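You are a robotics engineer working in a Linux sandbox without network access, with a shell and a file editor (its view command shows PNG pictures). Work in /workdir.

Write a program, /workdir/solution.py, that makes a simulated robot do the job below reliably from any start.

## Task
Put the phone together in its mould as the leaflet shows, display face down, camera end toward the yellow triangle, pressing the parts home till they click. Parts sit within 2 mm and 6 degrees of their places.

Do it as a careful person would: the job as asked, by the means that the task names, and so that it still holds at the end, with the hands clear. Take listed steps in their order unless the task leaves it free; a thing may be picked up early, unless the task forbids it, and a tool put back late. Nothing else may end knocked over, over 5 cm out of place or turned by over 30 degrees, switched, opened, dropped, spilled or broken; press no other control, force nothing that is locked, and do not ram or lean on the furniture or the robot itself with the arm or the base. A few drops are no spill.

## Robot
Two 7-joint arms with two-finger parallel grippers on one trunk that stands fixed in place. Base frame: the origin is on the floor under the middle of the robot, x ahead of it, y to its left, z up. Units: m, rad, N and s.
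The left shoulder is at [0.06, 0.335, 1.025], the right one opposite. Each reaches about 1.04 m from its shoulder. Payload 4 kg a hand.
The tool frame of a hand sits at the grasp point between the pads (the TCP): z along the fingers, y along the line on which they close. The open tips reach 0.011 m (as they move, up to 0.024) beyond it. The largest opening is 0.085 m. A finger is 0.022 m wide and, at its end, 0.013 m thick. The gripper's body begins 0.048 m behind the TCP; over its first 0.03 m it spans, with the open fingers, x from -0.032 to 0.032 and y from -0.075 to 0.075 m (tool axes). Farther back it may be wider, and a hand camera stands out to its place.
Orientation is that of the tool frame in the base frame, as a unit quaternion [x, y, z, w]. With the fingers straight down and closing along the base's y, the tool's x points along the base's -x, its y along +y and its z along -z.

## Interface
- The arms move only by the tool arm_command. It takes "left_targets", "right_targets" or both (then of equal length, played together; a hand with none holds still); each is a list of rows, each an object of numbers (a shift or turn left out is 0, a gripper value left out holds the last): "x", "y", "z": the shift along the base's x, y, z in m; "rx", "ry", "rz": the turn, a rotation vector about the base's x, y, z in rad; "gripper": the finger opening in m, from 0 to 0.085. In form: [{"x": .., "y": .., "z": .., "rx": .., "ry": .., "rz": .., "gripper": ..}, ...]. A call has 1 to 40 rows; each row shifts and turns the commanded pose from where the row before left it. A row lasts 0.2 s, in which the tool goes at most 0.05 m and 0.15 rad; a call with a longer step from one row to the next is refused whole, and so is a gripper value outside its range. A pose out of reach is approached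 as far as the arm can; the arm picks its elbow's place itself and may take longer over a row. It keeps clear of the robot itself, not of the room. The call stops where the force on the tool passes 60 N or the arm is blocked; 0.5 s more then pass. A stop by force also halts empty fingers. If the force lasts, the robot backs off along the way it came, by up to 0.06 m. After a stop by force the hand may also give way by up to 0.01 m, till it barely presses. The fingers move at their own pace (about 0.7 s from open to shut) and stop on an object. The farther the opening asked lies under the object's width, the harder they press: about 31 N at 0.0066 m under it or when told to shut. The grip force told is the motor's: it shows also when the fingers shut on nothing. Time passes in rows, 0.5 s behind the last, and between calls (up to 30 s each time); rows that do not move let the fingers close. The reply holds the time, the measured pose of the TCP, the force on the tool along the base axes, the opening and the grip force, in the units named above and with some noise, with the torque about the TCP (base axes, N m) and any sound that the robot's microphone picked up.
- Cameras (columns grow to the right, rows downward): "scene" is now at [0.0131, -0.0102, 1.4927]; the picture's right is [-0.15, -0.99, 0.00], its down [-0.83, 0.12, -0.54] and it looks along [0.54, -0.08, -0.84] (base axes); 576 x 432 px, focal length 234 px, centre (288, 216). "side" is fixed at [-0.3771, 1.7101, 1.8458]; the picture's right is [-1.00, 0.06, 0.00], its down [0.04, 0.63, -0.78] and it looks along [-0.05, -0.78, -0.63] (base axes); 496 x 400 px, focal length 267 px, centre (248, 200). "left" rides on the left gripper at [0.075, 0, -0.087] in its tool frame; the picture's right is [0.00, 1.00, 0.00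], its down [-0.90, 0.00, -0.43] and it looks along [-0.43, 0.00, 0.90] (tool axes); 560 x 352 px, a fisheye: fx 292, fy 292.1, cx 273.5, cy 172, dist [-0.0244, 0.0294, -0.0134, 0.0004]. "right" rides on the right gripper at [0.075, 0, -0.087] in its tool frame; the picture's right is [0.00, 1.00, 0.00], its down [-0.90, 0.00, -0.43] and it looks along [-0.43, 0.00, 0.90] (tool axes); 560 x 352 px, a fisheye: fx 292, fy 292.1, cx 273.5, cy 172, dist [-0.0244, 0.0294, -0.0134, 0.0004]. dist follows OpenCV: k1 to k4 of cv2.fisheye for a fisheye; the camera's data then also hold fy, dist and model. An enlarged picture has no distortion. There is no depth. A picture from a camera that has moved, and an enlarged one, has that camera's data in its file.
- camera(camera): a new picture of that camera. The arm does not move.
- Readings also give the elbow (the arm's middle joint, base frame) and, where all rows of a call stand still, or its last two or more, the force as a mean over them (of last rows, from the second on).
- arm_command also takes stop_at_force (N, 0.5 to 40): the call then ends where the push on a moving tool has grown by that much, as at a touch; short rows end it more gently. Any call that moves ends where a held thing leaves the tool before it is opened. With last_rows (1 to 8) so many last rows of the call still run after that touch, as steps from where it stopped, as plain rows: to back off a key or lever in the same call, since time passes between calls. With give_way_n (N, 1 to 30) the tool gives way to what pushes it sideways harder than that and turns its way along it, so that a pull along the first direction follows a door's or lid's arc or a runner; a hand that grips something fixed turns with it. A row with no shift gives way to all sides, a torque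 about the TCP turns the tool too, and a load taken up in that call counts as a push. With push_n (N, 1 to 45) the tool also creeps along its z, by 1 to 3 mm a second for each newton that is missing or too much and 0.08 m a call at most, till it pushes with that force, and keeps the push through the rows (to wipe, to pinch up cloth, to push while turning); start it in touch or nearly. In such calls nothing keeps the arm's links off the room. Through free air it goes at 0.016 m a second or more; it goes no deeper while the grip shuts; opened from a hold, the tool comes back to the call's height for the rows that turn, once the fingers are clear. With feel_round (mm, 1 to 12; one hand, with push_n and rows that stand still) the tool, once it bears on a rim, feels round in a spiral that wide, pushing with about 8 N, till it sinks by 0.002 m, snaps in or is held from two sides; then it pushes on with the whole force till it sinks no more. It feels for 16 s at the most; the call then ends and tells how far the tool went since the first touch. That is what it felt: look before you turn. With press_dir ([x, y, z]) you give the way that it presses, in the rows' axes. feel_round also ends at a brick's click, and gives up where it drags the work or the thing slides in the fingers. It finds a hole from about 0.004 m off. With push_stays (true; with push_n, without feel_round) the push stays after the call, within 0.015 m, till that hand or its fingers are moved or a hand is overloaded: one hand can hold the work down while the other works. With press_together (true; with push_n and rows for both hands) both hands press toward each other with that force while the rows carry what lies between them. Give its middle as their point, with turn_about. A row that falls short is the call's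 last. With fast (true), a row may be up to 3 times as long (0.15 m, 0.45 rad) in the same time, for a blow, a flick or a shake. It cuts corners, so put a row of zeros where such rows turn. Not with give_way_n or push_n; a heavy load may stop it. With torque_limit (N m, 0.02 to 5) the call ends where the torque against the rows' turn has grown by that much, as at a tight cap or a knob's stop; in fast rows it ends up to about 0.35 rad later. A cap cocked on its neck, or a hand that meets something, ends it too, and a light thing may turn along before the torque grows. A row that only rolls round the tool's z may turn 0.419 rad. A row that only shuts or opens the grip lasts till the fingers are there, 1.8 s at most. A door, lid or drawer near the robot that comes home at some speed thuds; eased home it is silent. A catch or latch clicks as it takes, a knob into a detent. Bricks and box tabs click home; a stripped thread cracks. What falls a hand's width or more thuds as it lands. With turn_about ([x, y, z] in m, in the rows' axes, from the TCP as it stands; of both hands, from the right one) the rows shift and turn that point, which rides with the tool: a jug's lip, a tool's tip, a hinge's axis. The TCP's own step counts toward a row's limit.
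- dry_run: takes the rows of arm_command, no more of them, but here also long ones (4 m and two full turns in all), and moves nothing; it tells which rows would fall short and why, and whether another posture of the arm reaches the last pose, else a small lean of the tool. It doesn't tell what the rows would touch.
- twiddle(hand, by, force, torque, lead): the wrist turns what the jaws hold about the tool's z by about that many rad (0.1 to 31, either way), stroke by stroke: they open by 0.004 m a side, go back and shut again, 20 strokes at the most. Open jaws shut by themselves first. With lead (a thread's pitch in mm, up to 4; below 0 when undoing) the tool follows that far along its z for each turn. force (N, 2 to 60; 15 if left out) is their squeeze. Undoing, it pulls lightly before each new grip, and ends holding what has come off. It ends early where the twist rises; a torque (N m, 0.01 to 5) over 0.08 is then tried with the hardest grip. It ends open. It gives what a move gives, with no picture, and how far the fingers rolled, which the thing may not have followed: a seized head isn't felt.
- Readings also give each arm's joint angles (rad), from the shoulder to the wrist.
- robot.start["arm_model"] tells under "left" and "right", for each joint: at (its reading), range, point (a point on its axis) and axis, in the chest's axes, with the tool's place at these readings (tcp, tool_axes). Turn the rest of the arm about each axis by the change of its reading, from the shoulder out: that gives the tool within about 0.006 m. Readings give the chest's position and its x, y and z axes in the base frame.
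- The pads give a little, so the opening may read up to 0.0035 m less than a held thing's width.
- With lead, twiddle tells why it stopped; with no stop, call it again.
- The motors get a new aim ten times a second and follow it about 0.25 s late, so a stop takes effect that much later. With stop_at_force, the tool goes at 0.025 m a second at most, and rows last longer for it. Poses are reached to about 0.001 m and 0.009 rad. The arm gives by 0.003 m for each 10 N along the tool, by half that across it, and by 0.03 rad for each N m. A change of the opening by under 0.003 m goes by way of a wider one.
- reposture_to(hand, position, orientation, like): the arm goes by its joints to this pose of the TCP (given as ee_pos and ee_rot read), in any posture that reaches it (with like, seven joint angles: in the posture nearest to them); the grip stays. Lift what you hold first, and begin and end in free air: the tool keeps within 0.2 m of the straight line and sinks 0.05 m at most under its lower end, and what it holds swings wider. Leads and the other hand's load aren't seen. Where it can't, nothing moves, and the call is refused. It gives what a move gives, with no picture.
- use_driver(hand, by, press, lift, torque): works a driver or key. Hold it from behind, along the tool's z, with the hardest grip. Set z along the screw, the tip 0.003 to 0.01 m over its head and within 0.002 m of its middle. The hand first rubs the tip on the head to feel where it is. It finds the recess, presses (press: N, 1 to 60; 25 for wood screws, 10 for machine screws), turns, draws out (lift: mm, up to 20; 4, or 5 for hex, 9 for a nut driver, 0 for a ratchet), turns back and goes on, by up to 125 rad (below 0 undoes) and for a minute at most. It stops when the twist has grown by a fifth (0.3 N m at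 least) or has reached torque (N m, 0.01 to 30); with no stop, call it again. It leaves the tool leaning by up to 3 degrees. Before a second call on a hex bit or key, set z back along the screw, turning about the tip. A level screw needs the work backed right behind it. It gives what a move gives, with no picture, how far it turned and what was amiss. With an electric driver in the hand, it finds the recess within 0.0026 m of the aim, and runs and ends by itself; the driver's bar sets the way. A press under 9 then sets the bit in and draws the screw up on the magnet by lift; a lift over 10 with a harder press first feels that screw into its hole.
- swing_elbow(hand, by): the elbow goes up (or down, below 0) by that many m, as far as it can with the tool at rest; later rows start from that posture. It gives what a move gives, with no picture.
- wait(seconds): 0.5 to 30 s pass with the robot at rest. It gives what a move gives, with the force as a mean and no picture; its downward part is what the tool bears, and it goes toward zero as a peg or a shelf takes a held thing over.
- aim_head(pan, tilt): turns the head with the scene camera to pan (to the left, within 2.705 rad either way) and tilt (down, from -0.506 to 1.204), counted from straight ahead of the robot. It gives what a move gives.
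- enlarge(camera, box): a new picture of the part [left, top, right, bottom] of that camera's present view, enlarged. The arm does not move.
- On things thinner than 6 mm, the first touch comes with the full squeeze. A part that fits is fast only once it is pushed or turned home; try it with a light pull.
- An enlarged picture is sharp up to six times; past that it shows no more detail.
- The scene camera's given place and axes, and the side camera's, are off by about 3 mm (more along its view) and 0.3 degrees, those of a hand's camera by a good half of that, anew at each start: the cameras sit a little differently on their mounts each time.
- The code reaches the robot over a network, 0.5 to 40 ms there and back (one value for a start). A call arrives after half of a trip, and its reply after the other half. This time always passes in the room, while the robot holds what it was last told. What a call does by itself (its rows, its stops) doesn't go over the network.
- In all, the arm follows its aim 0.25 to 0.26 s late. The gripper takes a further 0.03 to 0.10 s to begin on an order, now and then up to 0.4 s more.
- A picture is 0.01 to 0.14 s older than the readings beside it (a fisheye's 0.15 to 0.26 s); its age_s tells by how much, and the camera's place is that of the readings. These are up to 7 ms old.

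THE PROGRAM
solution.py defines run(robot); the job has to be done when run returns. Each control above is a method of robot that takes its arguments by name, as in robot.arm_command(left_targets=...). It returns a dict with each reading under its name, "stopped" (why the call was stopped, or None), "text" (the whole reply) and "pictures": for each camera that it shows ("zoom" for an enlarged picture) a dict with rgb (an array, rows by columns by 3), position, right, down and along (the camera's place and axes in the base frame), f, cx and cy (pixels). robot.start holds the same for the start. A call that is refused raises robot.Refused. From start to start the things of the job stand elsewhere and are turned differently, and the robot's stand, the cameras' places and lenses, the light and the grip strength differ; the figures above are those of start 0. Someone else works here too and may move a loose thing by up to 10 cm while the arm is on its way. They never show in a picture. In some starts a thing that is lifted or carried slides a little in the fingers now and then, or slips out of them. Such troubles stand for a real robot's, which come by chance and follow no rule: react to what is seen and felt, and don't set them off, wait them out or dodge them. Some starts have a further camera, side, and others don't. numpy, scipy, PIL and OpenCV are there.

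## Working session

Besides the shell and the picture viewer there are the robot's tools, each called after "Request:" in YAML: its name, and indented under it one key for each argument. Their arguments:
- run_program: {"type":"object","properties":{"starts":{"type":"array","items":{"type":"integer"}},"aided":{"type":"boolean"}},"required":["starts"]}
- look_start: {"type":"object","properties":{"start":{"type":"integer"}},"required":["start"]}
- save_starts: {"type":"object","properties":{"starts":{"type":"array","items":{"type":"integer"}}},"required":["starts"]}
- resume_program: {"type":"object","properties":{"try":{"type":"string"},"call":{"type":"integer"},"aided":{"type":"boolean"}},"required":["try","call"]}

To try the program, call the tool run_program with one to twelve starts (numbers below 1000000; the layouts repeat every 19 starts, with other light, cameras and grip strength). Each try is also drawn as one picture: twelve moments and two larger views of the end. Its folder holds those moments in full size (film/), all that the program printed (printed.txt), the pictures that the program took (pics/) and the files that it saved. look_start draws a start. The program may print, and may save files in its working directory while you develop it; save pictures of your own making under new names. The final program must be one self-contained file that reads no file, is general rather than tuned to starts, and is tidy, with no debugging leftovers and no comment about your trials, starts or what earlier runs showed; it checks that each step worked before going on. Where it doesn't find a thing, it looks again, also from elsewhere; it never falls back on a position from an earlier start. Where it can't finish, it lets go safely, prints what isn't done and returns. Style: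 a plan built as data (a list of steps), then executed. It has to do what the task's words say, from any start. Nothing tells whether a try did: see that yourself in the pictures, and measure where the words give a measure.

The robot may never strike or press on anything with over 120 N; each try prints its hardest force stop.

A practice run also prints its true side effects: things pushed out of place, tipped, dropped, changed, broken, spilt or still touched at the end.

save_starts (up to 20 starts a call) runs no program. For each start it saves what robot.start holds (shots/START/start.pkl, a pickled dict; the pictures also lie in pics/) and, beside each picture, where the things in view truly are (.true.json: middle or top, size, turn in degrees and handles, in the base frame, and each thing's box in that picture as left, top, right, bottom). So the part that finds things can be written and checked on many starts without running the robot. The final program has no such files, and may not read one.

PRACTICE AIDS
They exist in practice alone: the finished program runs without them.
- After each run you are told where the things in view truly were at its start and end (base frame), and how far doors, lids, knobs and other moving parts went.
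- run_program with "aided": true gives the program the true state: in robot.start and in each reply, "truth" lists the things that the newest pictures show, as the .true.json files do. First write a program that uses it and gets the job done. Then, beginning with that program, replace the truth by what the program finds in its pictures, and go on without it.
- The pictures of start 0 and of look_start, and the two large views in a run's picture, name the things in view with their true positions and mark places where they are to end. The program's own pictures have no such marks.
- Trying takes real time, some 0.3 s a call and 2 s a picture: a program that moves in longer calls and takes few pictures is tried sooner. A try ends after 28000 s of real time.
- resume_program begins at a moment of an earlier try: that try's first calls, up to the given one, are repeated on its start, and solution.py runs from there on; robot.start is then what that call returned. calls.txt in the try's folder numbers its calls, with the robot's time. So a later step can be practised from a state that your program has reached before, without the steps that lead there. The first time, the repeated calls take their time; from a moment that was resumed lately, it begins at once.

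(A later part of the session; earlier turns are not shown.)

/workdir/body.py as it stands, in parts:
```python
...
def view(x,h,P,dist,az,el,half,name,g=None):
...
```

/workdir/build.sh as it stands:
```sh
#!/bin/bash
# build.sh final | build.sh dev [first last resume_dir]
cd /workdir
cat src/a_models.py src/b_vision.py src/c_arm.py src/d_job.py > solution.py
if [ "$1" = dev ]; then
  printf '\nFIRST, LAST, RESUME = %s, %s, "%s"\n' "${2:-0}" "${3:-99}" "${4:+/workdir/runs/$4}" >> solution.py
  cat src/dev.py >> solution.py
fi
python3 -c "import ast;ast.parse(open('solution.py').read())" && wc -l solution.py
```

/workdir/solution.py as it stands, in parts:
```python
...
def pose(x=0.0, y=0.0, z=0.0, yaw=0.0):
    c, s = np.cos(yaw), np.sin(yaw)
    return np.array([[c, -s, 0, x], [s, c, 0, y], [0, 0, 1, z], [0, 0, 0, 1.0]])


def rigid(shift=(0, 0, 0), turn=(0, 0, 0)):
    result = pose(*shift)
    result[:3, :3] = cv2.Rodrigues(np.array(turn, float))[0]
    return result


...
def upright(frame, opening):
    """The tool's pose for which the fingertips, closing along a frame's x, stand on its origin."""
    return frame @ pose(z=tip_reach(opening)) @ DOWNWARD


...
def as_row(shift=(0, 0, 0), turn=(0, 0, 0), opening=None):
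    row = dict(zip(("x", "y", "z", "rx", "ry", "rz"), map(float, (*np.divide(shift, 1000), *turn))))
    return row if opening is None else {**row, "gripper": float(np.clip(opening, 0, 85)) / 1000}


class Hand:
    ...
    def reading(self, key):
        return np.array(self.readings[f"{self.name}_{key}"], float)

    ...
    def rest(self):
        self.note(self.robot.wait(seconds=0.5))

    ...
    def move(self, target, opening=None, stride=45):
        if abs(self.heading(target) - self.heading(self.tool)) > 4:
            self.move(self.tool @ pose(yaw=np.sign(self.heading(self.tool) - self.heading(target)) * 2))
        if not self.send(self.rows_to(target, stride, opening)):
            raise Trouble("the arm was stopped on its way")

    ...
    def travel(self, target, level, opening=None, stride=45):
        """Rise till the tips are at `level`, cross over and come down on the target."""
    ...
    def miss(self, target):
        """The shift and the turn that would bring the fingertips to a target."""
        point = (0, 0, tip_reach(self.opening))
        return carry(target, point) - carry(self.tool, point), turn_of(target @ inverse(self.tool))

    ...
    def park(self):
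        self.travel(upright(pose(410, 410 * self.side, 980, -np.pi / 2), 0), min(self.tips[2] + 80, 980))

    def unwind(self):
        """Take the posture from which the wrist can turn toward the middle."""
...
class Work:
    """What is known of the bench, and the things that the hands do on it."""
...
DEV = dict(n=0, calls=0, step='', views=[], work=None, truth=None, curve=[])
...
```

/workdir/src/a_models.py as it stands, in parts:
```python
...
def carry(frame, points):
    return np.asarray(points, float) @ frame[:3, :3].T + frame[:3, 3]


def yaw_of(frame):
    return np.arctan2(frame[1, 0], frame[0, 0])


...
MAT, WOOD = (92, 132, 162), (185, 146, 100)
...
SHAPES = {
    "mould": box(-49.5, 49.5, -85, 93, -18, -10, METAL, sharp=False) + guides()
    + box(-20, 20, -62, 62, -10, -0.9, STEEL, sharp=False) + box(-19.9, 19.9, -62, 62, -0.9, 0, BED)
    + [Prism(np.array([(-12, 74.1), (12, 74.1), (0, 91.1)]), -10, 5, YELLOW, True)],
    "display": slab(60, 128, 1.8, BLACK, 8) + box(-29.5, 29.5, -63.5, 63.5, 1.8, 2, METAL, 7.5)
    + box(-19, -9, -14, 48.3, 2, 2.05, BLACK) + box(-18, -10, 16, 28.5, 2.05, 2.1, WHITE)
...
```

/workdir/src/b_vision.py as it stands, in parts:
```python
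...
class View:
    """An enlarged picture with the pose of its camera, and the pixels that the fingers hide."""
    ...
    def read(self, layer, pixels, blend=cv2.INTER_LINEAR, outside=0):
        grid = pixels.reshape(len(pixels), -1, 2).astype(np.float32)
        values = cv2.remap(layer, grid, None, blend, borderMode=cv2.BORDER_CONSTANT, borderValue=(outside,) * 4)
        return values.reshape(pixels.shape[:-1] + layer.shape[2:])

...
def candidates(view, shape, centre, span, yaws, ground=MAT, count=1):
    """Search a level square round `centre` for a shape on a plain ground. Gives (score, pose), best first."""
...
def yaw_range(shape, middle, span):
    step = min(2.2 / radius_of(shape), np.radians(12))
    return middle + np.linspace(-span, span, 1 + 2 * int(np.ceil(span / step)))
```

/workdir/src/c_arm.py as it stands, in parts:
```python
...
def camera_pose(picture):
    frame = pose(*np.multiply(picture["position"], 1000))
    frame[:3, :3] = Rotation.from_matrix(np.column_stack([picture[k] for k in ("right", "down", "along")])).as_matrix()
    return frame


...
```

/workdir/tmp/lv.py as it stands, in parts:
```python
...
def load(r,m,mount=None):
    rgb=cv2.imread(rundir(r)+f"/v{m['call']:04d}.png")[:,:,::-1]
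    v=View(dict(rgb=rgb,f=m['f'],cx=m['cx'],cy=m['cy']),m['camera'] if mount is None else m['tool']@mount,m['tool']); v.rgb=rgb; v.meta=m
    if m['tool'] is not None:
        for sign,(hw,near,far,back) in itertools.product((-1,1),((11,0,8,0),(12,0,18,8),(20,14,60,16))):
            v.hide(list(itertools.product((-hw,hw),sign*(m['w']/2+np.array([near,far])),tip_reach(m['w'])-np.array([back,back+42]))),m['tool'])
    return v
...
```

View /workdir/runs/034_start1/film.png

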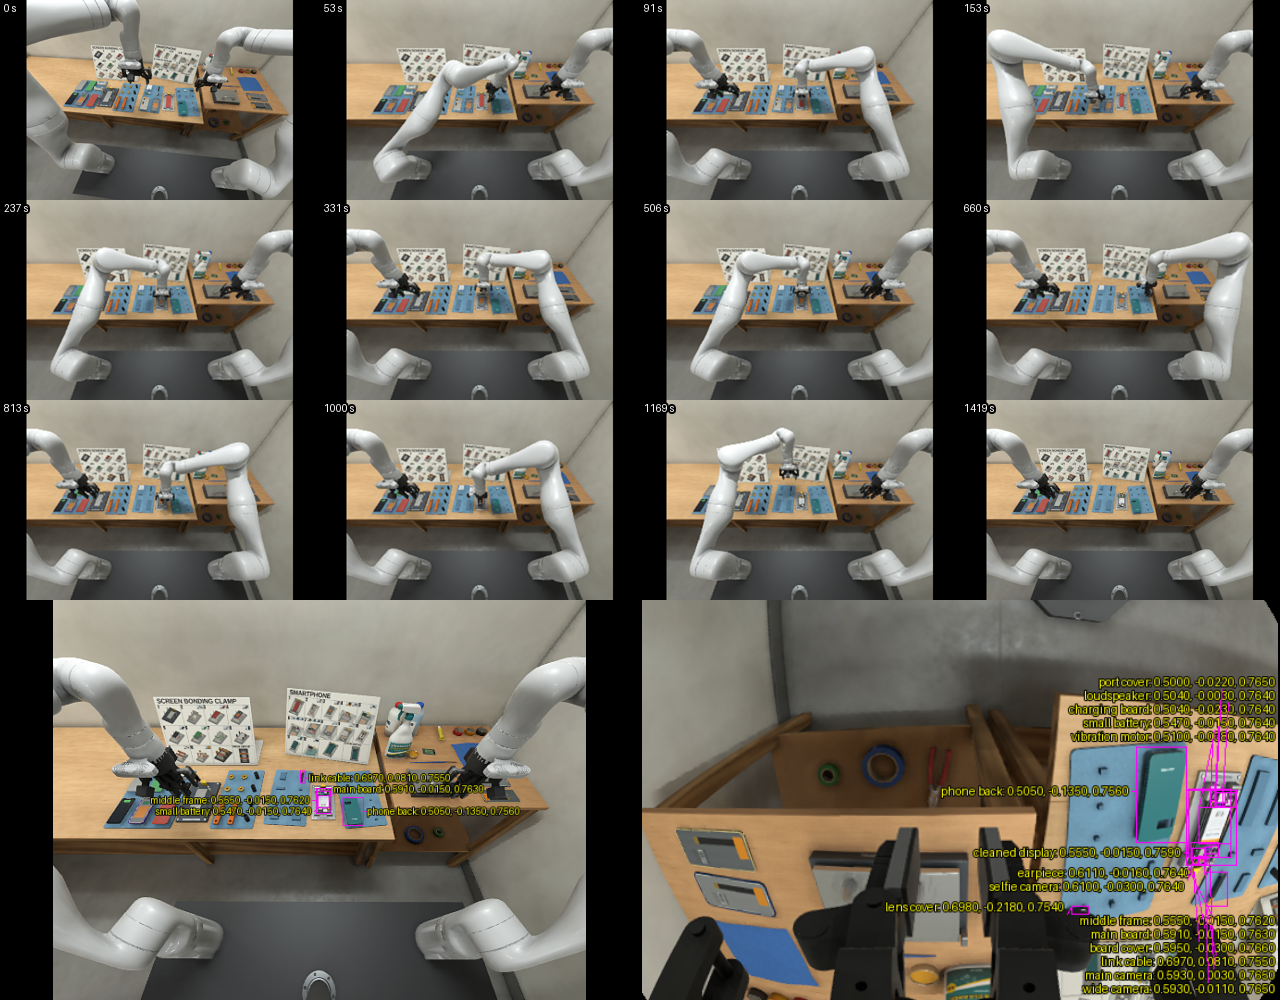

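```bash
cd /workdir && python3 - <<'E'
import pickle,json,glob,numpy as np
L=['cleaned display','middle frame','main board','board cover','small battery','link cable']
for k in range(19):
    s=pickle.load(open(f'shots/{k}/start.pkl','rb'))
    things={}
    for f in glob.glob(f'shots/{k}/pics/*.true.json'):
        t=json.load(open(f))
        for e in (t if isinstance(t,list) else t.get('things',t)): things[e['name']]=e
    ch=np.array(s['chest position']); A=np.array(s['chest axes'])
    out=[]
    for h in('left','right'):
        P=np.array(s['arm_model'][h]['point']); sh=ch+P[1]@A
        R=np.linalg.norm(P[3]-P[1])+np.linalg.norm(P[5]-P[3])
        w=np.linalg.norm(P[5]-np.array(s['arm_model'][h]['tcp']))
        d=[(np.linalg.norm(np.array(e['centre'])+(0,0,w+0.05)-sh),n,e['centre'][:2]) for n,e in things.items() if (n in L)==(h=='left') and (n in L or e['centre'][1]<0 and e['centre'][1]>-0.32 and e['centre'][2]<0.76)]
        m=max(d); out.append(f"{h} R={R:.3f} sh={sh.round(3)} far {m[0]:.3f} {m[1]} {m[2]}")
    print(k, ' | '.join(out), things['cleaned display']['yaw'], things['phone back']['yaw'], len(things))
E
```

```text
0 left R=0.735 sh=[0.06  0.335 1.025] far 0.622 link cable [0.623, 0.086] | right R=0.735 sh=[ 0.063 -0.334  1.025] far 0.630 loudspeaker [0.647, -0.115] -89.0 -89.0 16
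1 left R=0.735 sh=[0.06  0.335 1.025] far 0.692 link cable [0.697, 0.081] | right R=0.735 sh=[ 0.058 -0.335  1.025] far 0.676 loudspeaker [0.686, -0.102] -93.0 -84.0 16
2 left R=0.735 sh=[0.061 0.335 1.025] far 0.679 link cable [0.696, 0.113] | right R=0.735 sh=[ 0.056 -0.334  1.025] far 0.669 port cover [0.702, -0.186] -87.0 -93.0 15
3 left R=0.735 sh=[0.061 0.335 1.025] far 0.627 link cable [0.608, 0.044] | right R=0.735 sh=[ 0.056 -0.334  1.025] far 0.632 loudspeaker [0.657, -0.159] -91.0 -90.0 16
4 left R=0.735 sh=[0.062 0.335 1.025] far 0.671 link cable [0.623, -0.023] | right R=0.735 sh=[ 0.061 -0.335  1.025] far 0.612 loudspeaker [0.648, -0.187] -94.0 -82.0 16
5 left R=0.735 sh=[0.061 0.335 1.025] far 0.683 link cable [0.67, 0.038] | right R=0.735 sh=[ 0.056 -0.334  1.025] far 0.640 loudspeaker [0.67, -0.177] -95.0 -93.0 16
6 left R=0.735 sh=[0.059 0.335 1.025] far 0.580 link cable [0.617, 0.208] | right R=0.735 sh=[ 0.06  -0.335  1.025] far 0.670 loudspeaker [0.645, -0.021] -90.0 -92.0 16
7 left R=0.735 sh=[0.058 0.335 1.025] far 0.593 link cable [0.622, 0.175] | right R=0.735 sh=[ 0.06  -0.335  1.025] far 0.645 loudspeaker [0.61, -0.01] -93.0 -91.0 16
8 left R=0.735 sh=[0.059 0.335 1.025] far 0.599 link cable [0.62, 0.146] | right R=0.735 sh=[ 0.057 -0.334  1.025] far 0.647 loudspeaker [0.627, -0.042] -91.0 -85.0 16
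9 left R=0.735 sh=[0.061 0.335 1.025] far 0.714 link cable [0.705, 0.042] | right R=0.735 sh=[ 0.057 -0.334  1.025] far 0.683 loudspeaker [0.714, -0.171] -93.0 -93.0 16
10 left R=0.735 sh=[0.059 0.335 1.025] far 0.651 link cable [0.672, 0.134] | right R=0.735 sh=[ 0.058 -0.335  1.025] far 0.706 loudspeaker [0.696, -0.048] -93.0 -83.0 16
11 left R=0.735 sh=[0.06  0.335 1.025] far 0.603 link cable [0.628, 0.152] | right R=0.735 sh=[ 0.057 -0.334  1.025] far 0.659 loudspeaker [0.647, -0.055] -93.0 -91.0 16
12 left R=0.735 sh=[0.06  0.335 1.025] far 0.735 link cable [0.732, 0.051] | right R=0.735 sh=[ 0.063 -0.335  1.025] far 0.722 loudspeaker [0.753, -0.144] -86.0 -85.0 16
13 left R=0.735 sh=[0.061 0.335 1.025] far 0.615 link cable [0.582, 0.022] | right R=0.735 sh=[ 0.056 -0.334  1.025] far 0.570 loudspeaker [0.595, -0.172] -101.0 -93.0 16
14 left R=0.735 sh=[0.06  0.335 1.025] far 0.603 link cable [0.628, 0.154] | right R=0.735 sh=[ 0.059 -0.336  1.025] far 0.668 loudspeaker [0.656, -0.05] -91.0 -91.0 16
15 left R=0.735 sh=[0.062 0.335 1.025] far 0.766 link cable [0.758, 0.028] | right R=0.735 sh=[ 0.056 -0.334  1.025] far 0.679 loudspeaker [0.708, -0.167] -94.0 -87.0 16
16 left R=0.735 sh=[0.059 0.335 1.025] far 0.680 link cable [0.709, 0.154] | right R=0.735 sh=[ 0.056 -0.334  1.025] far 0.711 loudspeaker [0.706, -0.058] -89.0 -92.0 16
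17 left R=0.735 sh=[0.059 0.335 1.025] far 0.522 link cable [0.558, 0.211] | right R=0.735 sh=[ 0.061 -0.335  1.025] far 0.622 loudspeaker [0.594, -0.028] -91.0 -93.0 16
18 left R=0.735 sh=[0.06  0.335 1.025] far 0.602 link cable [0.616, 0.124] | right R=0.735 sh=[ 0.058 -0.335  1.025] far 0.640 loudspeaker [0.63, -0.062] -99.0 -86.0 16
```

```bash
cd /workdir && awk '/== 4 main board/{f=1} /== 5 wide/{f=0} f' runs/034_start1/log.txt | cut -c1-220; ls runs/034_start1 | grep -v '^ov\|^v0\|^v1' 
```

```text
== 4 main board (call 365)
    likeliest [(0.73, (-189, 74)), (0.49, (-189, 64)), (0.41, (133, 133)), (0.31, (140, 4))] 2s
    ov76 locate main board s=0.87 at [-190.2    74.08   -5.  ] deg [ 0.  -0.  -3.3] moved [ 0.   -0.08 -0.  ]
      score 0.71
    ov77 locate main board s=0.80 at [-189.87   74.08   -5.  ] deg [-0.   -0.   -3.24] moved [-0.08  0.02 -0.  ]
      score 0.81
      tri z -4.5 gap 0.2
    ov78 inspect main board s=0.79 at [-190.01   74.02   -4.85] deg [-0.   -0.   -3.26] moved [-0.13  0.21 -0.33]
    ov79 inspect main board s=0.79 at [-189.87   74.07   -5.  ] deg [-0.   -0.   -3.21] moved [ 0.14 -0.03 -0.  ]
  [379] settle(3): 0.0 miss [0.11 0.3  0.01] [ 0.  2. -9.] tips [-189.63   72.96   -6.28] w=59.2 gf=0.0 F=[ 0.3 -0.4 -0.7]
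  [380] grip(1): tips [-189.63   73.06   -7.47] w=53.7 gf=10.9 F=[0.  0.  0.1]
    ov80 in_hand main board s=0.63 at [-189.54   74.68   27.4 ] deg [-0.03 -1.28 -2.6 ] moved [ 0.21  0.63 -0.  ]
    ov81 in_hand main board s=0.69 at [-189.51   74.76   27.39] deg [-0.04 -1.77 -2.64] moved [-0.16 -0.08 -0.  ]
    ov82 in_hand main board s=0.77 at [ 1.01 37.34 13.1 ] deg [-0.12 -2.29 -0.25] moved [0.03 0.11 0.  ]
    ov83 register middle frame s=0.84 at [-0.26  0.97  2.5 ] deg [ 0.  -0.  -0.2] moved [-0.12 -0.16  0.  ]
  [388] drop_of(0): 4.91
  [392] settle(3): 0.0 miss [-0.22 -0.06  0.01] [ 0. -2.  1.] tips [-0.45 36.2   5.93] w=53.7 gf=10.7 F=[0.2 1.8 0.7]
    ov84 in_hand main board s=0.78 at [-0.18 37.94  8.4 ] deg [-0.1  -1.95 -0.25] moved [0.01 0.   0.  ]
    ov85 register middle frame s=0.75 at [0.28 1.13 2.5 ] deg [ 0.  -0.  -0.3] moved [-0.25  0.17  0.  ]
  [394] drop_of(0): 4.91
  [402] settle(8): 0.0 miss [-0.01 -0.12  0.01] [ 2. -4. -1.] tips [ 0.09 36.15  5.93] w=53.7 gf=10.9 F=[ 0.3  0.1 -0.8]
    ov86 in_hand main board s=0.78 at [ 0.36 37.89  8.4 ] deg [-0.2  -2.02 -0.24] moved [ 0.   -0.01  0.  ]
    ov87 register middle frame s=0.86 at [0.24 0.76 2.5 ] deg [ 0.  -0.  -0.3] moved [-0.04  0.03  0.  ]
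  [404] drop_of(0): 4.91
  [406] settle(2): 0.0 miss [0.23 0.03 0.01] [ 2. -4. -1.] tips [ 0.19 35.55  5.93] w=53.7 gf=10.7 F=[-0.5  1.2  0.7]
    ov88 in_hand main board s=0.77 at [ 0.45 37.31  8.5 ] deg [-0.19 -2.07 -0.23] moved [-0.01  0.01  0.  ]
    ov89 register middle frame s=0.82 at [0.19 1.03 2.5 ] deg [ 0.   -0.   -0.33] moved [-0.06 -0.14  0.  ]
  [408] drop_of(0): 4.91
  [438] settle(30): 0.0 miss [-0.16 -0.92  0.11] [-2. -1. -2.] tips [-0.79 36.2   5.97] w=54.4 gf=11.4 F=[ 0.  10.1  0.4]
    ov90 in_hand main board s=0.79 at [-0.55 37.95  8.3 ] deg [-0.07 -1.75 -0.22] moved [-0.02  0.01  0.  ]
    ov91 register middle frame s=0.56 at [0.52 1.05 2.5 ] deg [ 0.   -0.   -0.49] moved [-0.06  0.03  0.  ]
  [440] drop_of(0): 4.91
  [470] settle(30): 0.0 miss [-0.55 -1.09 -0.29] [-2. -1. -1.] tips [-0.49 36.6   6.35] w=54.3 gf=12.0 F=[-0.6 20.4  1.9]
  [471] grip(1): tips [-0.23 35.79  6.82] w=55.1 gf=0.1 F=[-0.9  0.6 -0.1]
  [474] grip(1): tips [ 2.28 37.23 17.74] w=0.0 gf=21.5 F=[ 0.1  0.2 -0.4]
  [476] settle(1): 0.0 miss [ 0.06 -0.52 -0.34] [ 3. -3.  1.] tips [ 2.32 37.73  9.14] w=0.0 gf=22.1 F=[ 0.4 -0.5 -0.9]
  [479] arm_command ['heard: snap']
  [481] bear(5): clicks 1 7.9/-1 6.9/1 5.9/3 5.8/3 5.7/6 tips [ 2.68 37.16  5.74] w=0.0 gf=17.9 F=[-0.3  1.5  6. ]
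  [482] press(10): PROUD 0.06
    ov92 register middle frame s=0.86 at [0.28 0.72 2.5 ] deg [ 0.   -0.   -0.21] moved [0.16 0.06 0.  ]
    ov93 examine main board s=0.72 at [ 0.45 37.64  3.5 ] deg [-0.01 -0.01  0.32] moved [-0.01  0.22 -0.  ]
  [486] examine(4): LIES [ 0.03  0.18 -0.  ] deg [-0.01 -0.01  0.54]
  TRUTH [('main board', [0.592, -0.015, 0.763], -90.0, 0, [0.762, 0.764])]
== done main board calls 121 real 208s
calls.txt
film.png
log.txt
printed.txt
solution.py
state0.pkl
state1.pkl
state10.pkl
state11.pkl
state12.pkl
state13.pkl
state14.pkl
state2.pkl
state3.pkl
state4.pkl
state5.pkl
state6.pkl
state7.pkl
state8.pkl
state9.pkl
views.pkl
```

```bash
cd /workdir && cat tmp/lv.py | head -40; cat > tmp/moulds.py <<'E'
import pickle,json,glob,numpy as np
exec(''.join(open(f'/workdir/src/{n}.py').read() for n in ('a_models','b_vision','c_arm','d_job')))
out={}
for k in range(19):
    s=pickle.load(open(f'/workdir/shots/{k}/start.pkl','rb'))
    things={}
    for f in glob.glob(f'/workdir/shots/{k}/pics/*.true.json'):
        t=json.load(open(f))
        for e in (t if isinstance(t,list) else t.get('things',t)): things[e['name']]=e
    mid=(np.array(things['middle frame']['centre'])+things['phone back']['centre'])*500+(45,0,0); mid[2]=758
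    best=[]
    for cam in ('scene','left','right'):
        p=s['pictures'][cam]
        if cam!='scene': continue
        v=View(p,camera_pose(p))
        sc,g=candidates(v,SHAPES['mould'],mid,50,yaw_range(SHAPES['mould'],-np.pi/2,0.3),WOOD,1)[0]
    d=lambda sh,pt:np.linalg.norm(carry(g,pt)+(0,0,24+310)-sh)
    L,R=np.array([60,335,1025]),np.array([60,-335,1025])
    print(k,f'{sc:.2f}',g[:2,3].round(),round(np.degrees(yaw_of(g))),mid.round(),'L cover %.0f R selfie %.0f maincam %.0f'%(d(L,(15,40,6)),d(R,(14,56,4)),d(R,(-19,39,5))))
    out[k]=(g,things)
pickle.dump(out,open('/workdir/tmp/layouts.pkl','wb'))
E
python3 tmp/moulds.py
```

```text
import sys,pickle,glob,time
exec(''.join(open(f'/workdir/src/{n}.py').read() for n in ('a_models','b_vision','c_arm','d_job')))
np.set_printoptions(precision=2,suppress=True,linewidth=200)
_t=open('/workdir/tmp/tv.py').read(); exec(_t[_t.index('def overlay'):_t.index('ALIAS')])
def rundir(r): return glob.glob(f'/workdir/runs/{int(r):03d}_*')[0]
def views(r): return {m['call']:m for m in pickle.load(open(rundir(r)+'/views.pkl','rb'))}
def state(r,k): return pickle.load(open(rundir(r)+f'/state{k}.pkl','rb'))
def load(r,m,mount=None):
    rgb=cv2.imread(rundir(r)+f"/v{m['call']:04d}.png")[:,:,::-1]
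    v=View(dict(rgb=rgb,f=m['f'],cx=m['cx'],cy=m['cy']),m['camera'] if mount is None else m['tool']@mount,m['tool']); v.rgb=rgb; v.meta=m
    if m['tool'] is not None:
        for sign,(hw,near,far,back) in itertools.product((-1,1),((11,0,8,0),(12,0,18,8),(20,14,60,16))):
            v.hide(list(itertools.product((-hw,hw),sign*(m['w']/2+np.array([near,far])),tip_reach(m['w'])-np.array([back,back+42]))),m['tool'])
    return v
def ortho(v,frame,z,box,ppm,grid=True,gain=1):
    xs=np.arange(box[0],box[1],1/ppm); ys=np.arange(box[3],box[2],-1/ppm)
    P=np.stack(np.broadcast_arrays(xs[None],ys[:,None],z),-1); px=v.project(P,frame).astype(np.float32)
    im=cv2.remap(np.ascontiguousarray(v.rgb[:,:,::-1]),px,None,cv2.INTER_CUBIC); im=np.clip(im*float(gain),0,255).astype(np.uint8)
    if grid:
        for x in range(int(np.ceil(box[0])),int(box[1])+1):
            u=int(round((x-box[0])*ppm)); cv2.line(im,(u,0),(u,10 if x%5==0 else 4),(0,255,255))
            if x%5==0: cv2.putText(im,str(x),(u-8,22),0,0.4,(0,255,255))
        for y in range(int(np.ceil(box[2])),int(box[3])+1):
            u=int(round((box[3]-y)*ppm)); cv2.line(im,(0,u),(10 if y%5==0 else 4,u),(0,255,255))
            if y%5==0: cv2.putText(im,str(y),(12,u+4),0,0.4,(0,255,255))
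    return im
0 0.88 [507. -13.] -90 [496. -24. 758.] L cover 612 R selfie 594 maincam 598
1 0.88 [558. -14.] -91 [554. -22. 758.] L cover 654 R selfie 637 maincam 640
2 0.88 [555. -14.] -90 [562. -14. 758.] L cover 651 R selfie 634 maincam 637
3 0.88 [506. -59.] -90 [494. -63. 758.] L cover 639 R selfie 570 maincam 572
4 0.86 [ 505. -115.] -89 [ 498. -119.  758.] L cover 675 R selfie 547 maincam 544
5 0.90 [546. -69.] -90 [530. -62. 758.] L cover 676 R selfie 602 maincam 602
6 0.91 [504.  86.] -89 [492.  90. 758.] L cover 556 R selfie 650 maincam 658
7 0.85 [508.  80.] -90 [477.  84. 758.] L cover 562 R selfie 648 maincam 657
8 0.87 [504.  36.] -88 [486.  39. 758.] L cover 582 R selfie 620 maincam 625
9 0.88 [566. -62.] -90 [570. -62. 758.] L cover 688 R selfie 623 maincam 622
10 0.90 [550.  34.] -90 [546.  30. 758.] L cover 621 R selfie 655 maincam 660
11 0.88 [506.  38.] -90 [498.  49. 758.] L cover 582 R selfie 621 maincam 628
12 0.88 [605. -72.] -90 [605. -68. 758.] L cover 725 R selfie 654 maincam 652
13 0.88 [455. -60.] -91 [451. -60. 758.] L cover 603 R selfie 524 maincam 528
14 0.88 [503.  35.] -90 [503.  47. 758.] L cover 581 R selfie 617 maincam 624
15 0.88 [606. -60.] -91 [594. -74. 758.] L cover 719 R selfie 659 maincam 658
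16 0.89 [561.  37.] -91 [569.  44. 758.] L cover 630 R selfie 665 maincam 671
17 0.90 [458.  90.] -90 [437.  90. 758.] L cover 514 R selfie 617 maincam 627
18 0.88 [500.  37.] -91 [486.  33. 758.] L cover 578 R selfie 615 maincam 622
```

```bash
cd /workdir && rm -f tmp/m.png; python3 - <<'E'
import cv2,numpy as np
ims=[cv2.imread(f'/workdir/runs/034_start1/ov{i:03d}.jpg') for i in (88,90,91)]
ims+= [cv2.resize(cv2.imread('/workdir/shots/15/pics/000_scene.png')[120:300,180:420],(560,420),interpolation=cv2.INTER_CUBIC)]
cv2.imwrite('tmp/m.png',np.hstack(ims))
E
grep -rn "dry_run" tmp/*.py *.py | head -5; grep -h -A6 "dry" runs/*/printed.txt | head -30
```

```text
(no output)
```

View /workdir/tmp/m.png

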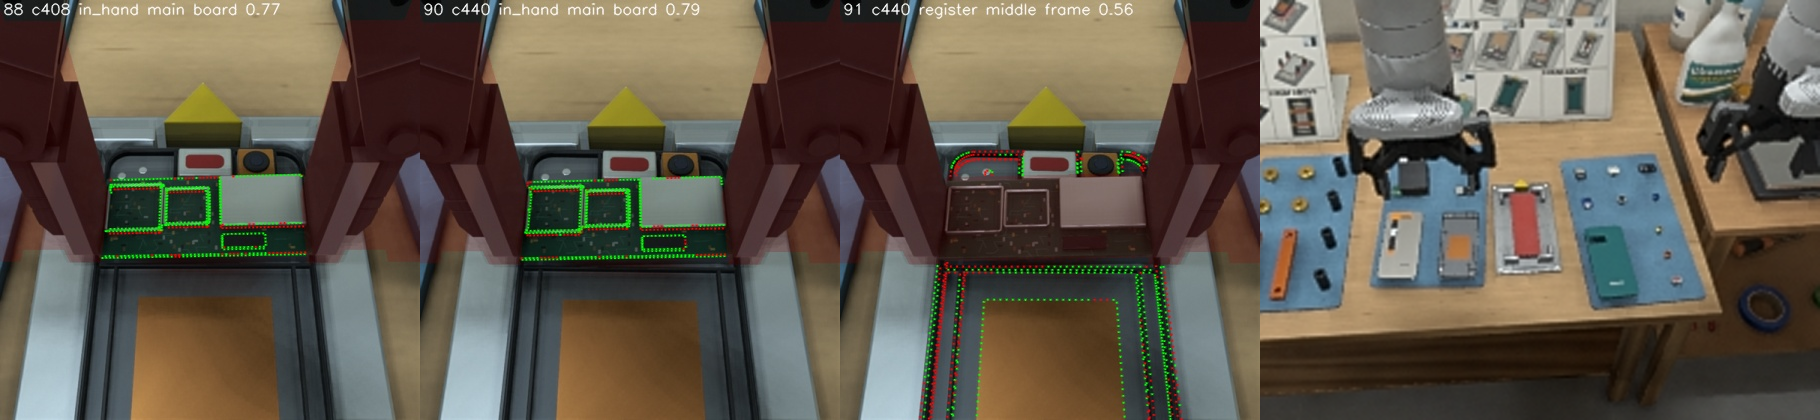

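```bash
cd /workdir && cp -r src tmp/src_v5
cat > tmp/e10.py <<'E'

def _run(robot):
    w = Work(robot); h = w.hand
    am = robot.start['arm_model']['left']; P = np.array(am['point']) * 1000; sh = P[1] + np.multiply(robot.start['chest position'], 1000)
    W = np.linalg.norm(P[5] - np.multiply(am['tcp'], 1000))
    dist = lambda t: np.linalg.norm(carry(t, (0, 0, -W)) - sh)
    for hh in w.hands: hh.park(); hh.unwind()
    h.travel(upright(pose(640, 30, 810, -np.pi / 2), 20), 830, 20)
    r = robot.dry_run(left_targets=[as_row((10, 0, 0))] * 14); print('dry', r['text'][:900], {k: v for k, v in r.items() if k != 'text'})
    for x in (670, 690, 700, 708, 716, 722, 728, 740):
        t = upright(pose(x, 30, 800, -np.pi / 2), 20); c = DEV['calls']
        h.move(t, stride=10); h.rest()
        print('x', x, f'want {dist(t):.0f} got {dist(h.tool):.0f}', h.miss(t)[0], h.miss(t)[1] * 1000, h.reading('joint angles'), h.reading('ft_force'))
        if np.linalg.norm(h.miss(t)[0]) < 3:
            for dy in (0.7, -0.5):
                h._settle(pose(dy, dy) @ t, 0.22, 0.006); print('   s', DEV['calls'] - c, h.miss(pose(dy, dy) @ t)[0], h.miss(t)[1] * 1000, h.reading('ft_force')); c = DEV['calls']
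    for lean in (0.2, 0.16, 0.14):
        t = pose(758, 30, 800) @ rigid(turn=(0, -lean, 0)) @ upright(pose(yaw=-np.pi / 2), 20); c = DEV['calls']
        h.move(t, stride=10); h.rest()
        print('lean', lean, f'want {dist(t):.0f} got {dist(h.tool):.0f}', h.miss(t)[0], h.miss(t)[1] * 1000, h.reading('joint angles'), h.reading('ft_force'))
        h._settle(t, 0.22, 0.006); print('   s', DEV['calls'] - c, h.miss(t)[0], h.miss(t)[1] * 1000)
    h.park()
E
./build.sh dev 0 99 && cat tmp/e10.py >> solution.py
```

```text
1268 solution.py
```

Request:
run_program:
  starts: [15]

```text
start 15: the program ran to its end; ended at 167 s after 145 calls; force stops 0; side effects: none; picture: runs/035_start15/film.png
truly, at the start (base frame, m): cleaned display middle [0.58, 0.129, 0.754], turned -94.0 degrees; earpiece middle [0.485, -0.28, 0.755], turned -87.0 degrees; selfie camera middle [0.533, -0.278, 0.755], turned -87.0 degrees; middle frame middle [0.574, 0.04, 0.755], turned -94.0 degrees; main board middle [0.689, 0.123, 0.754], turned -94.0 degrees; board cover middle [0.684, 0.033, 0.754], turned -94.0 degrees; small battery middle [0.763, 0.118, 0.755], turned -94.0 degrees; link cable middle [0.758, 0.028, 0.755], turned -94.0 degrees; phone back middle [0.525, -0.189, 0.756], turned -87.0 degrees; charging board middle [0.644, -0.17, 0.755], turned -87.0 degrees; main camera middle [0.647, -0.228, 0.755], turned -87.0 degrees; wide camera middle [0.649, -0.286, 0.755], turned -87.0 degrees; loudspeaker middle [0.708, -0.167, 0.755], turned -87.0 degrees; port cover middle [0.71, -0.225, 0.755], turned -87.0 degrees; lens cover middle [0.713, -0.283, 0.754], turned -87.0 degrees; spacer sleeve middle [0.515, 0.24, 0.762], turned -90.0 degrees
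truly, at the end (base frame, m): cleaned display middle [0.58, 0.129, 0.754], turned -94.0 degrees; earpiece middle [0.485, -0.28, 0.755], turned -87.0 degrees; selfie camera middle [0.533, -0.278, 0.755], turned -87.0 degrees; middle frame middle [0.574, 0.04, 0.755], turned -94.0 degrees; main board middle [0.689, 0.123, 0.754], turned -94.0 degrees; board cover middle [0.684, 0.033, 0.754], turned -94.0 degrees; small battery middle [0.763, 0.118, 0.755], turned -94.0 degrees; link cable middle [0.758, 0.028, 0.755], turned -94.0 degrees; phone back middle [0.525, -0.189, 0.756], turned -87.0 degrees; charging board middle [0.644, -0.17, 0.755], turned -87.0 degrees; main camera middle [0.647, -0.228, 0.755], turned -87.0 degrees; wide camera middle [0.649, -0.286, 0.755], turned -87.0 degrees; port cover middle [0.71, -0.225, 0.755], turned -87.0 degrees; lens cover middle [0.713, -0.283, 0.754], turned -87.0 degrees; clamp bar middle [0.551, 0.358, 0.758], turned -90.0 degrees; clamp bar middle [0.551, 0.302, 0.758], turned -90.0 degrees
dry left hand would fall short: row 9, 10, 11, 12, 13, 14 (row 9: joint 4 at its end (1 is at the shoulder); short by 0.009 m and 0.0 rad; no clear po
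x 670 want 689 got 690 [-0.3  -0.59  1.06] [-8. -0. -6.] [ 0.28  1.19 -0.66  0.7   0.62  1.39  2.44] [-0.2  0.1 -0.3]
x 690 want 706 got 705 [ 0.5  -0.85 -0.04] [2. 0. 2.] [ 0.3   1.23 -0.66  0.56  0.62  1.45  2.51] [1.2 0.  1.1]
x 700 want 715 got 715 [ 0.95 -0.    0.16] [ 4. -6. -6.] [ 0.32  1.27 -0.64  0.45  0.61  1.5   2.55] [0.3 0.  0. ]
x 708 want 722 got 722 [-0.4   0.49 -0.24] [8. 0. 0.] [ 0.34  1.3  -0.63  0.37  0.59  1.54  2.59] [1.5 0.7 0.9]
x 716 want 729 got 730 [ 0.3  -0.35  0.06] [-6. -0.  0.] [ 0.38  1.35 -0.61  0.22  0.6   1.61  2.64] [-0.3  0.3  0.1]
x 722 want 735 got 734 [ 0.35 -0.45  0.16] [-2.  2.  0.] [ 0.41  1.4  -0.6   0.08  0.59  1.67  2.69] [ 0.2  0.2 -0.6]
x 728 want 740 got 735 [5.6  0.3  0.06] [4. 0. 2.] [ 0.41  1.42 -0.61  0.04  0.6   1.69  2.71] [-0.3 -0.5  0.2]
x 740 want 751 got 735 [16.05 -0.15  0.86] [6. 2. 2.] [ 0.42  1.43 -0.61  0.02  0.6   1.7   2.71] [-0.8 -0.3  0.4]
lean 0.2 want 707 got 707 [-0.33 -0.91 -0.33] [-3.38  0.33 -6.37] [ 0.33  1.23 -0.52  0.55  0.61  1.27  2.52] [-0.1  0.2  0.5]
lean 0.16 want 719 got 718 [0.08 0.35 0.14] [-1.99  2.13 -0.16] [ 0.35  1.28 -0.52  0.41  0.59  1.36  2.58] [-0.3 -0.5  0.4]
lean 0.14 want 725 got 724 [ 0.21 -0.25 -0.38] [1.99 0.05 0.14] [ 0.36  1.31 -0.53  0.33  0.58  1.42  2.62] [ 0.1 -0.2  0.9]
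```

```bash
cd /workdir && cut -c1-200 runs/035_start15/log.txt | head -50; grep -o "dry left.*" runs/035_start15/log.txt | head -3 | cut -c1-900; cat runs/035_start15/printed.txt | tail -3 | cut -c1-300
```

```text
dry left hand would fall short: row 9, 10, 11, 12, 13, 14 (row 9: joint 4 at its end (1 is at the shoulder); short by 0.009 m and 0.0 rad; no clear posture reaches the last pose from here; it does wit
x 670 want 689 got 690 [-0.3  -0.59  1.06] [-8. -0. -6.] [ 0.28  1.19 -0.66  0.7   0.62  1.39  2.44] [-0.2  0.1 -0.3]
   s 3 [ 0.1   0.05 -0.34] [2. 0. 2.] [0.5 0.1 0.3]
   s 1 [ 0.    0.05 -0.24] [2. 0. 2.] [-0.2  0.   0.1]
x 690 want 706 got 705 [ 0.5  -0.85 -0.04] [2. 0. 2.] [ 0.3   1.23 -0.66  0.56  0.62  1.45  2.51] [1.2 0.  1.1]
   s 28 [-0.45  0.3  -0.54] [-4.  2. -6.] [-0.8 -0.2  0. ]
   s 5 [-0.25  0.   -0.04] [-4.  2.  2.] [ 0.6  0.  -0.1]
x 700 want 715 got 715 [ 0.95 -0.    0.16] [ 4. -6. -6.] [ 0.32  1.27 -0.64  0.45  0.61  1.5   2.55] [0.3 0.  0. ]
   s 19 [-0.05  0.15  0.16] [-2.  2.  0.] [ 1.4 -0.1  0.6]
   s 5 [0.2  0.   0.16] [-4. -0.  0.] [-0.3 -0.4  1. ]
x 708 want 722 got 722 [-0.4   0.49 -0.24] [8. 0. 0.] [ 0.34  1.3  -0.63  0.37  0.59  1.54  2.59] [1.5 0.7 0.9]
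   s 6 [ 0.2   0.15 -0.04] [2. 0. 0.] [-0.8 -1.  -0.2]
   s 12 [0.25 0.35 0.06] [ 2. -2.  0.] [ 0.5  0.5 -0.4]
x 716 want 729 got 730 [ 0.3  -0.35  0.06] [-6. -0.  0.] [ 0.38  1.35 -0.61  0.22  0.6   1.61  2.64] [-0.3  0.3  0.1]
   s 5 [-0.25 -0.05  0.26] [-2.  2.  0.] [ 0.1 -0.8  0. ]
   s 13 [ 0.15 -0.25  0.06] [-2.  2.  0.] [-0.9  0.1  0.8]
x 722 want 735 got 734 [ 0.35 -0.45  0.16] [-2.  2.  0.] [ 0.41  1.4  -0.6   0.08  0.59  1.67  2.69] [ 0.2  0.2 -0.6]
   s 3 [0.1  0.15 0.06] [6. 0. 2.] [0.5 0.6 0.1]
   s 1 [-0.05 -0.2   0.16] [ 4. -2.  2.] [ 0.5 -0.5 -0.4]
x 728 want 740 got 735 [5.6  0.3  0.06] [4. 0. 2.] [ 0.41  1.42 -0.61  0.04  0.6   1.69  2.71] [-0.3 -0.5  0.2]
x 740 want 751 got 735 [16.05 -0.15  0.86] [6. 2. 2.] [ 0.42  1.43 -0.61  0.02  0.6   1.7   2.71] [-0.8 -0.3  0.4]
lean 0.2 want 707 got 707 [-0.33 -0.91 -0.33] [-3.38  0.33 -6.37] [ 0.33  1.23 -0.52  0.55  0.61  1.27  2.52] [-0.1  0.2  0.5]
   s 11 [-0.13 -0.1  -0.11] [-0.   -3.65  0.  ]
lean 0.16 want 719 got 718 [0.08 0.35 0.14] [-1.99  2.13 -0.16] [ 0.35  1.28 -0.52  0.41  0.59  1.36  2.58] [-0.3 -0.5  0.4]
   s 10 [ 0.18  0.01 -0.16] [-4.15  2.13  1.67]
lean 0.14 want 725 got 724 [ 0.21 -0.25 -0.38] [1.99 0.05 0.14] [ 0.36  1.31 -0.53  0.33  0.58  1.42  2.62] [ 0.1 -0.2  0.9]
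   s 12 [ 0.21 -0.25  0.03] [ 1.99 -3.94  0.14]
dry left hand would fall short: row 9, 10, 11, 12, 13, 14 (row 9: joint 4 at its end (1 is at the shoulder); short by 0.009 m and 0.0 rad; no clear posture reaches the last pose from here; it does with the tool turned by [0.0, -0.524, 0.0] rad about the base axes) {'stopped': None, 'left hand would fall short': 'row 9, 10, 11, 12, 13, 14 (row 9: joint 4 at its end (1 is at the shoulder); short by 0.009 m and 0.0 rad; no clear posture reaches the last pose from here; it does with the tool turned by [0.0, -0.524, 0.0] rad about the base axes)', 'pictures': {}}
lean 0.2 want 707 got 707 [-0.33 -0.91 -0.33] [-3.38  0.33 -6.37] [ 0.33  1.23 -0.52  0.55  0.61  1.27  2.52] [-0.1  0.2  0.5]
lean 0.16 want 719 got 718 [0.08 0.35 0.14] [-1.99  2.13 -0.16] [ 0.35  1.28 -0.52  0.41  0.59  1.36  2.58] [-0.3 -0.5  0.4]
lean 0.14 want 725 got 724 [ 0.21 -0.25 -0.38] [1.99 0.05 0.14] [ 0.36  1.31 -0.53  0.33  0.58  1.42  2.62] [ 0.1 -0.2  0.9]
```

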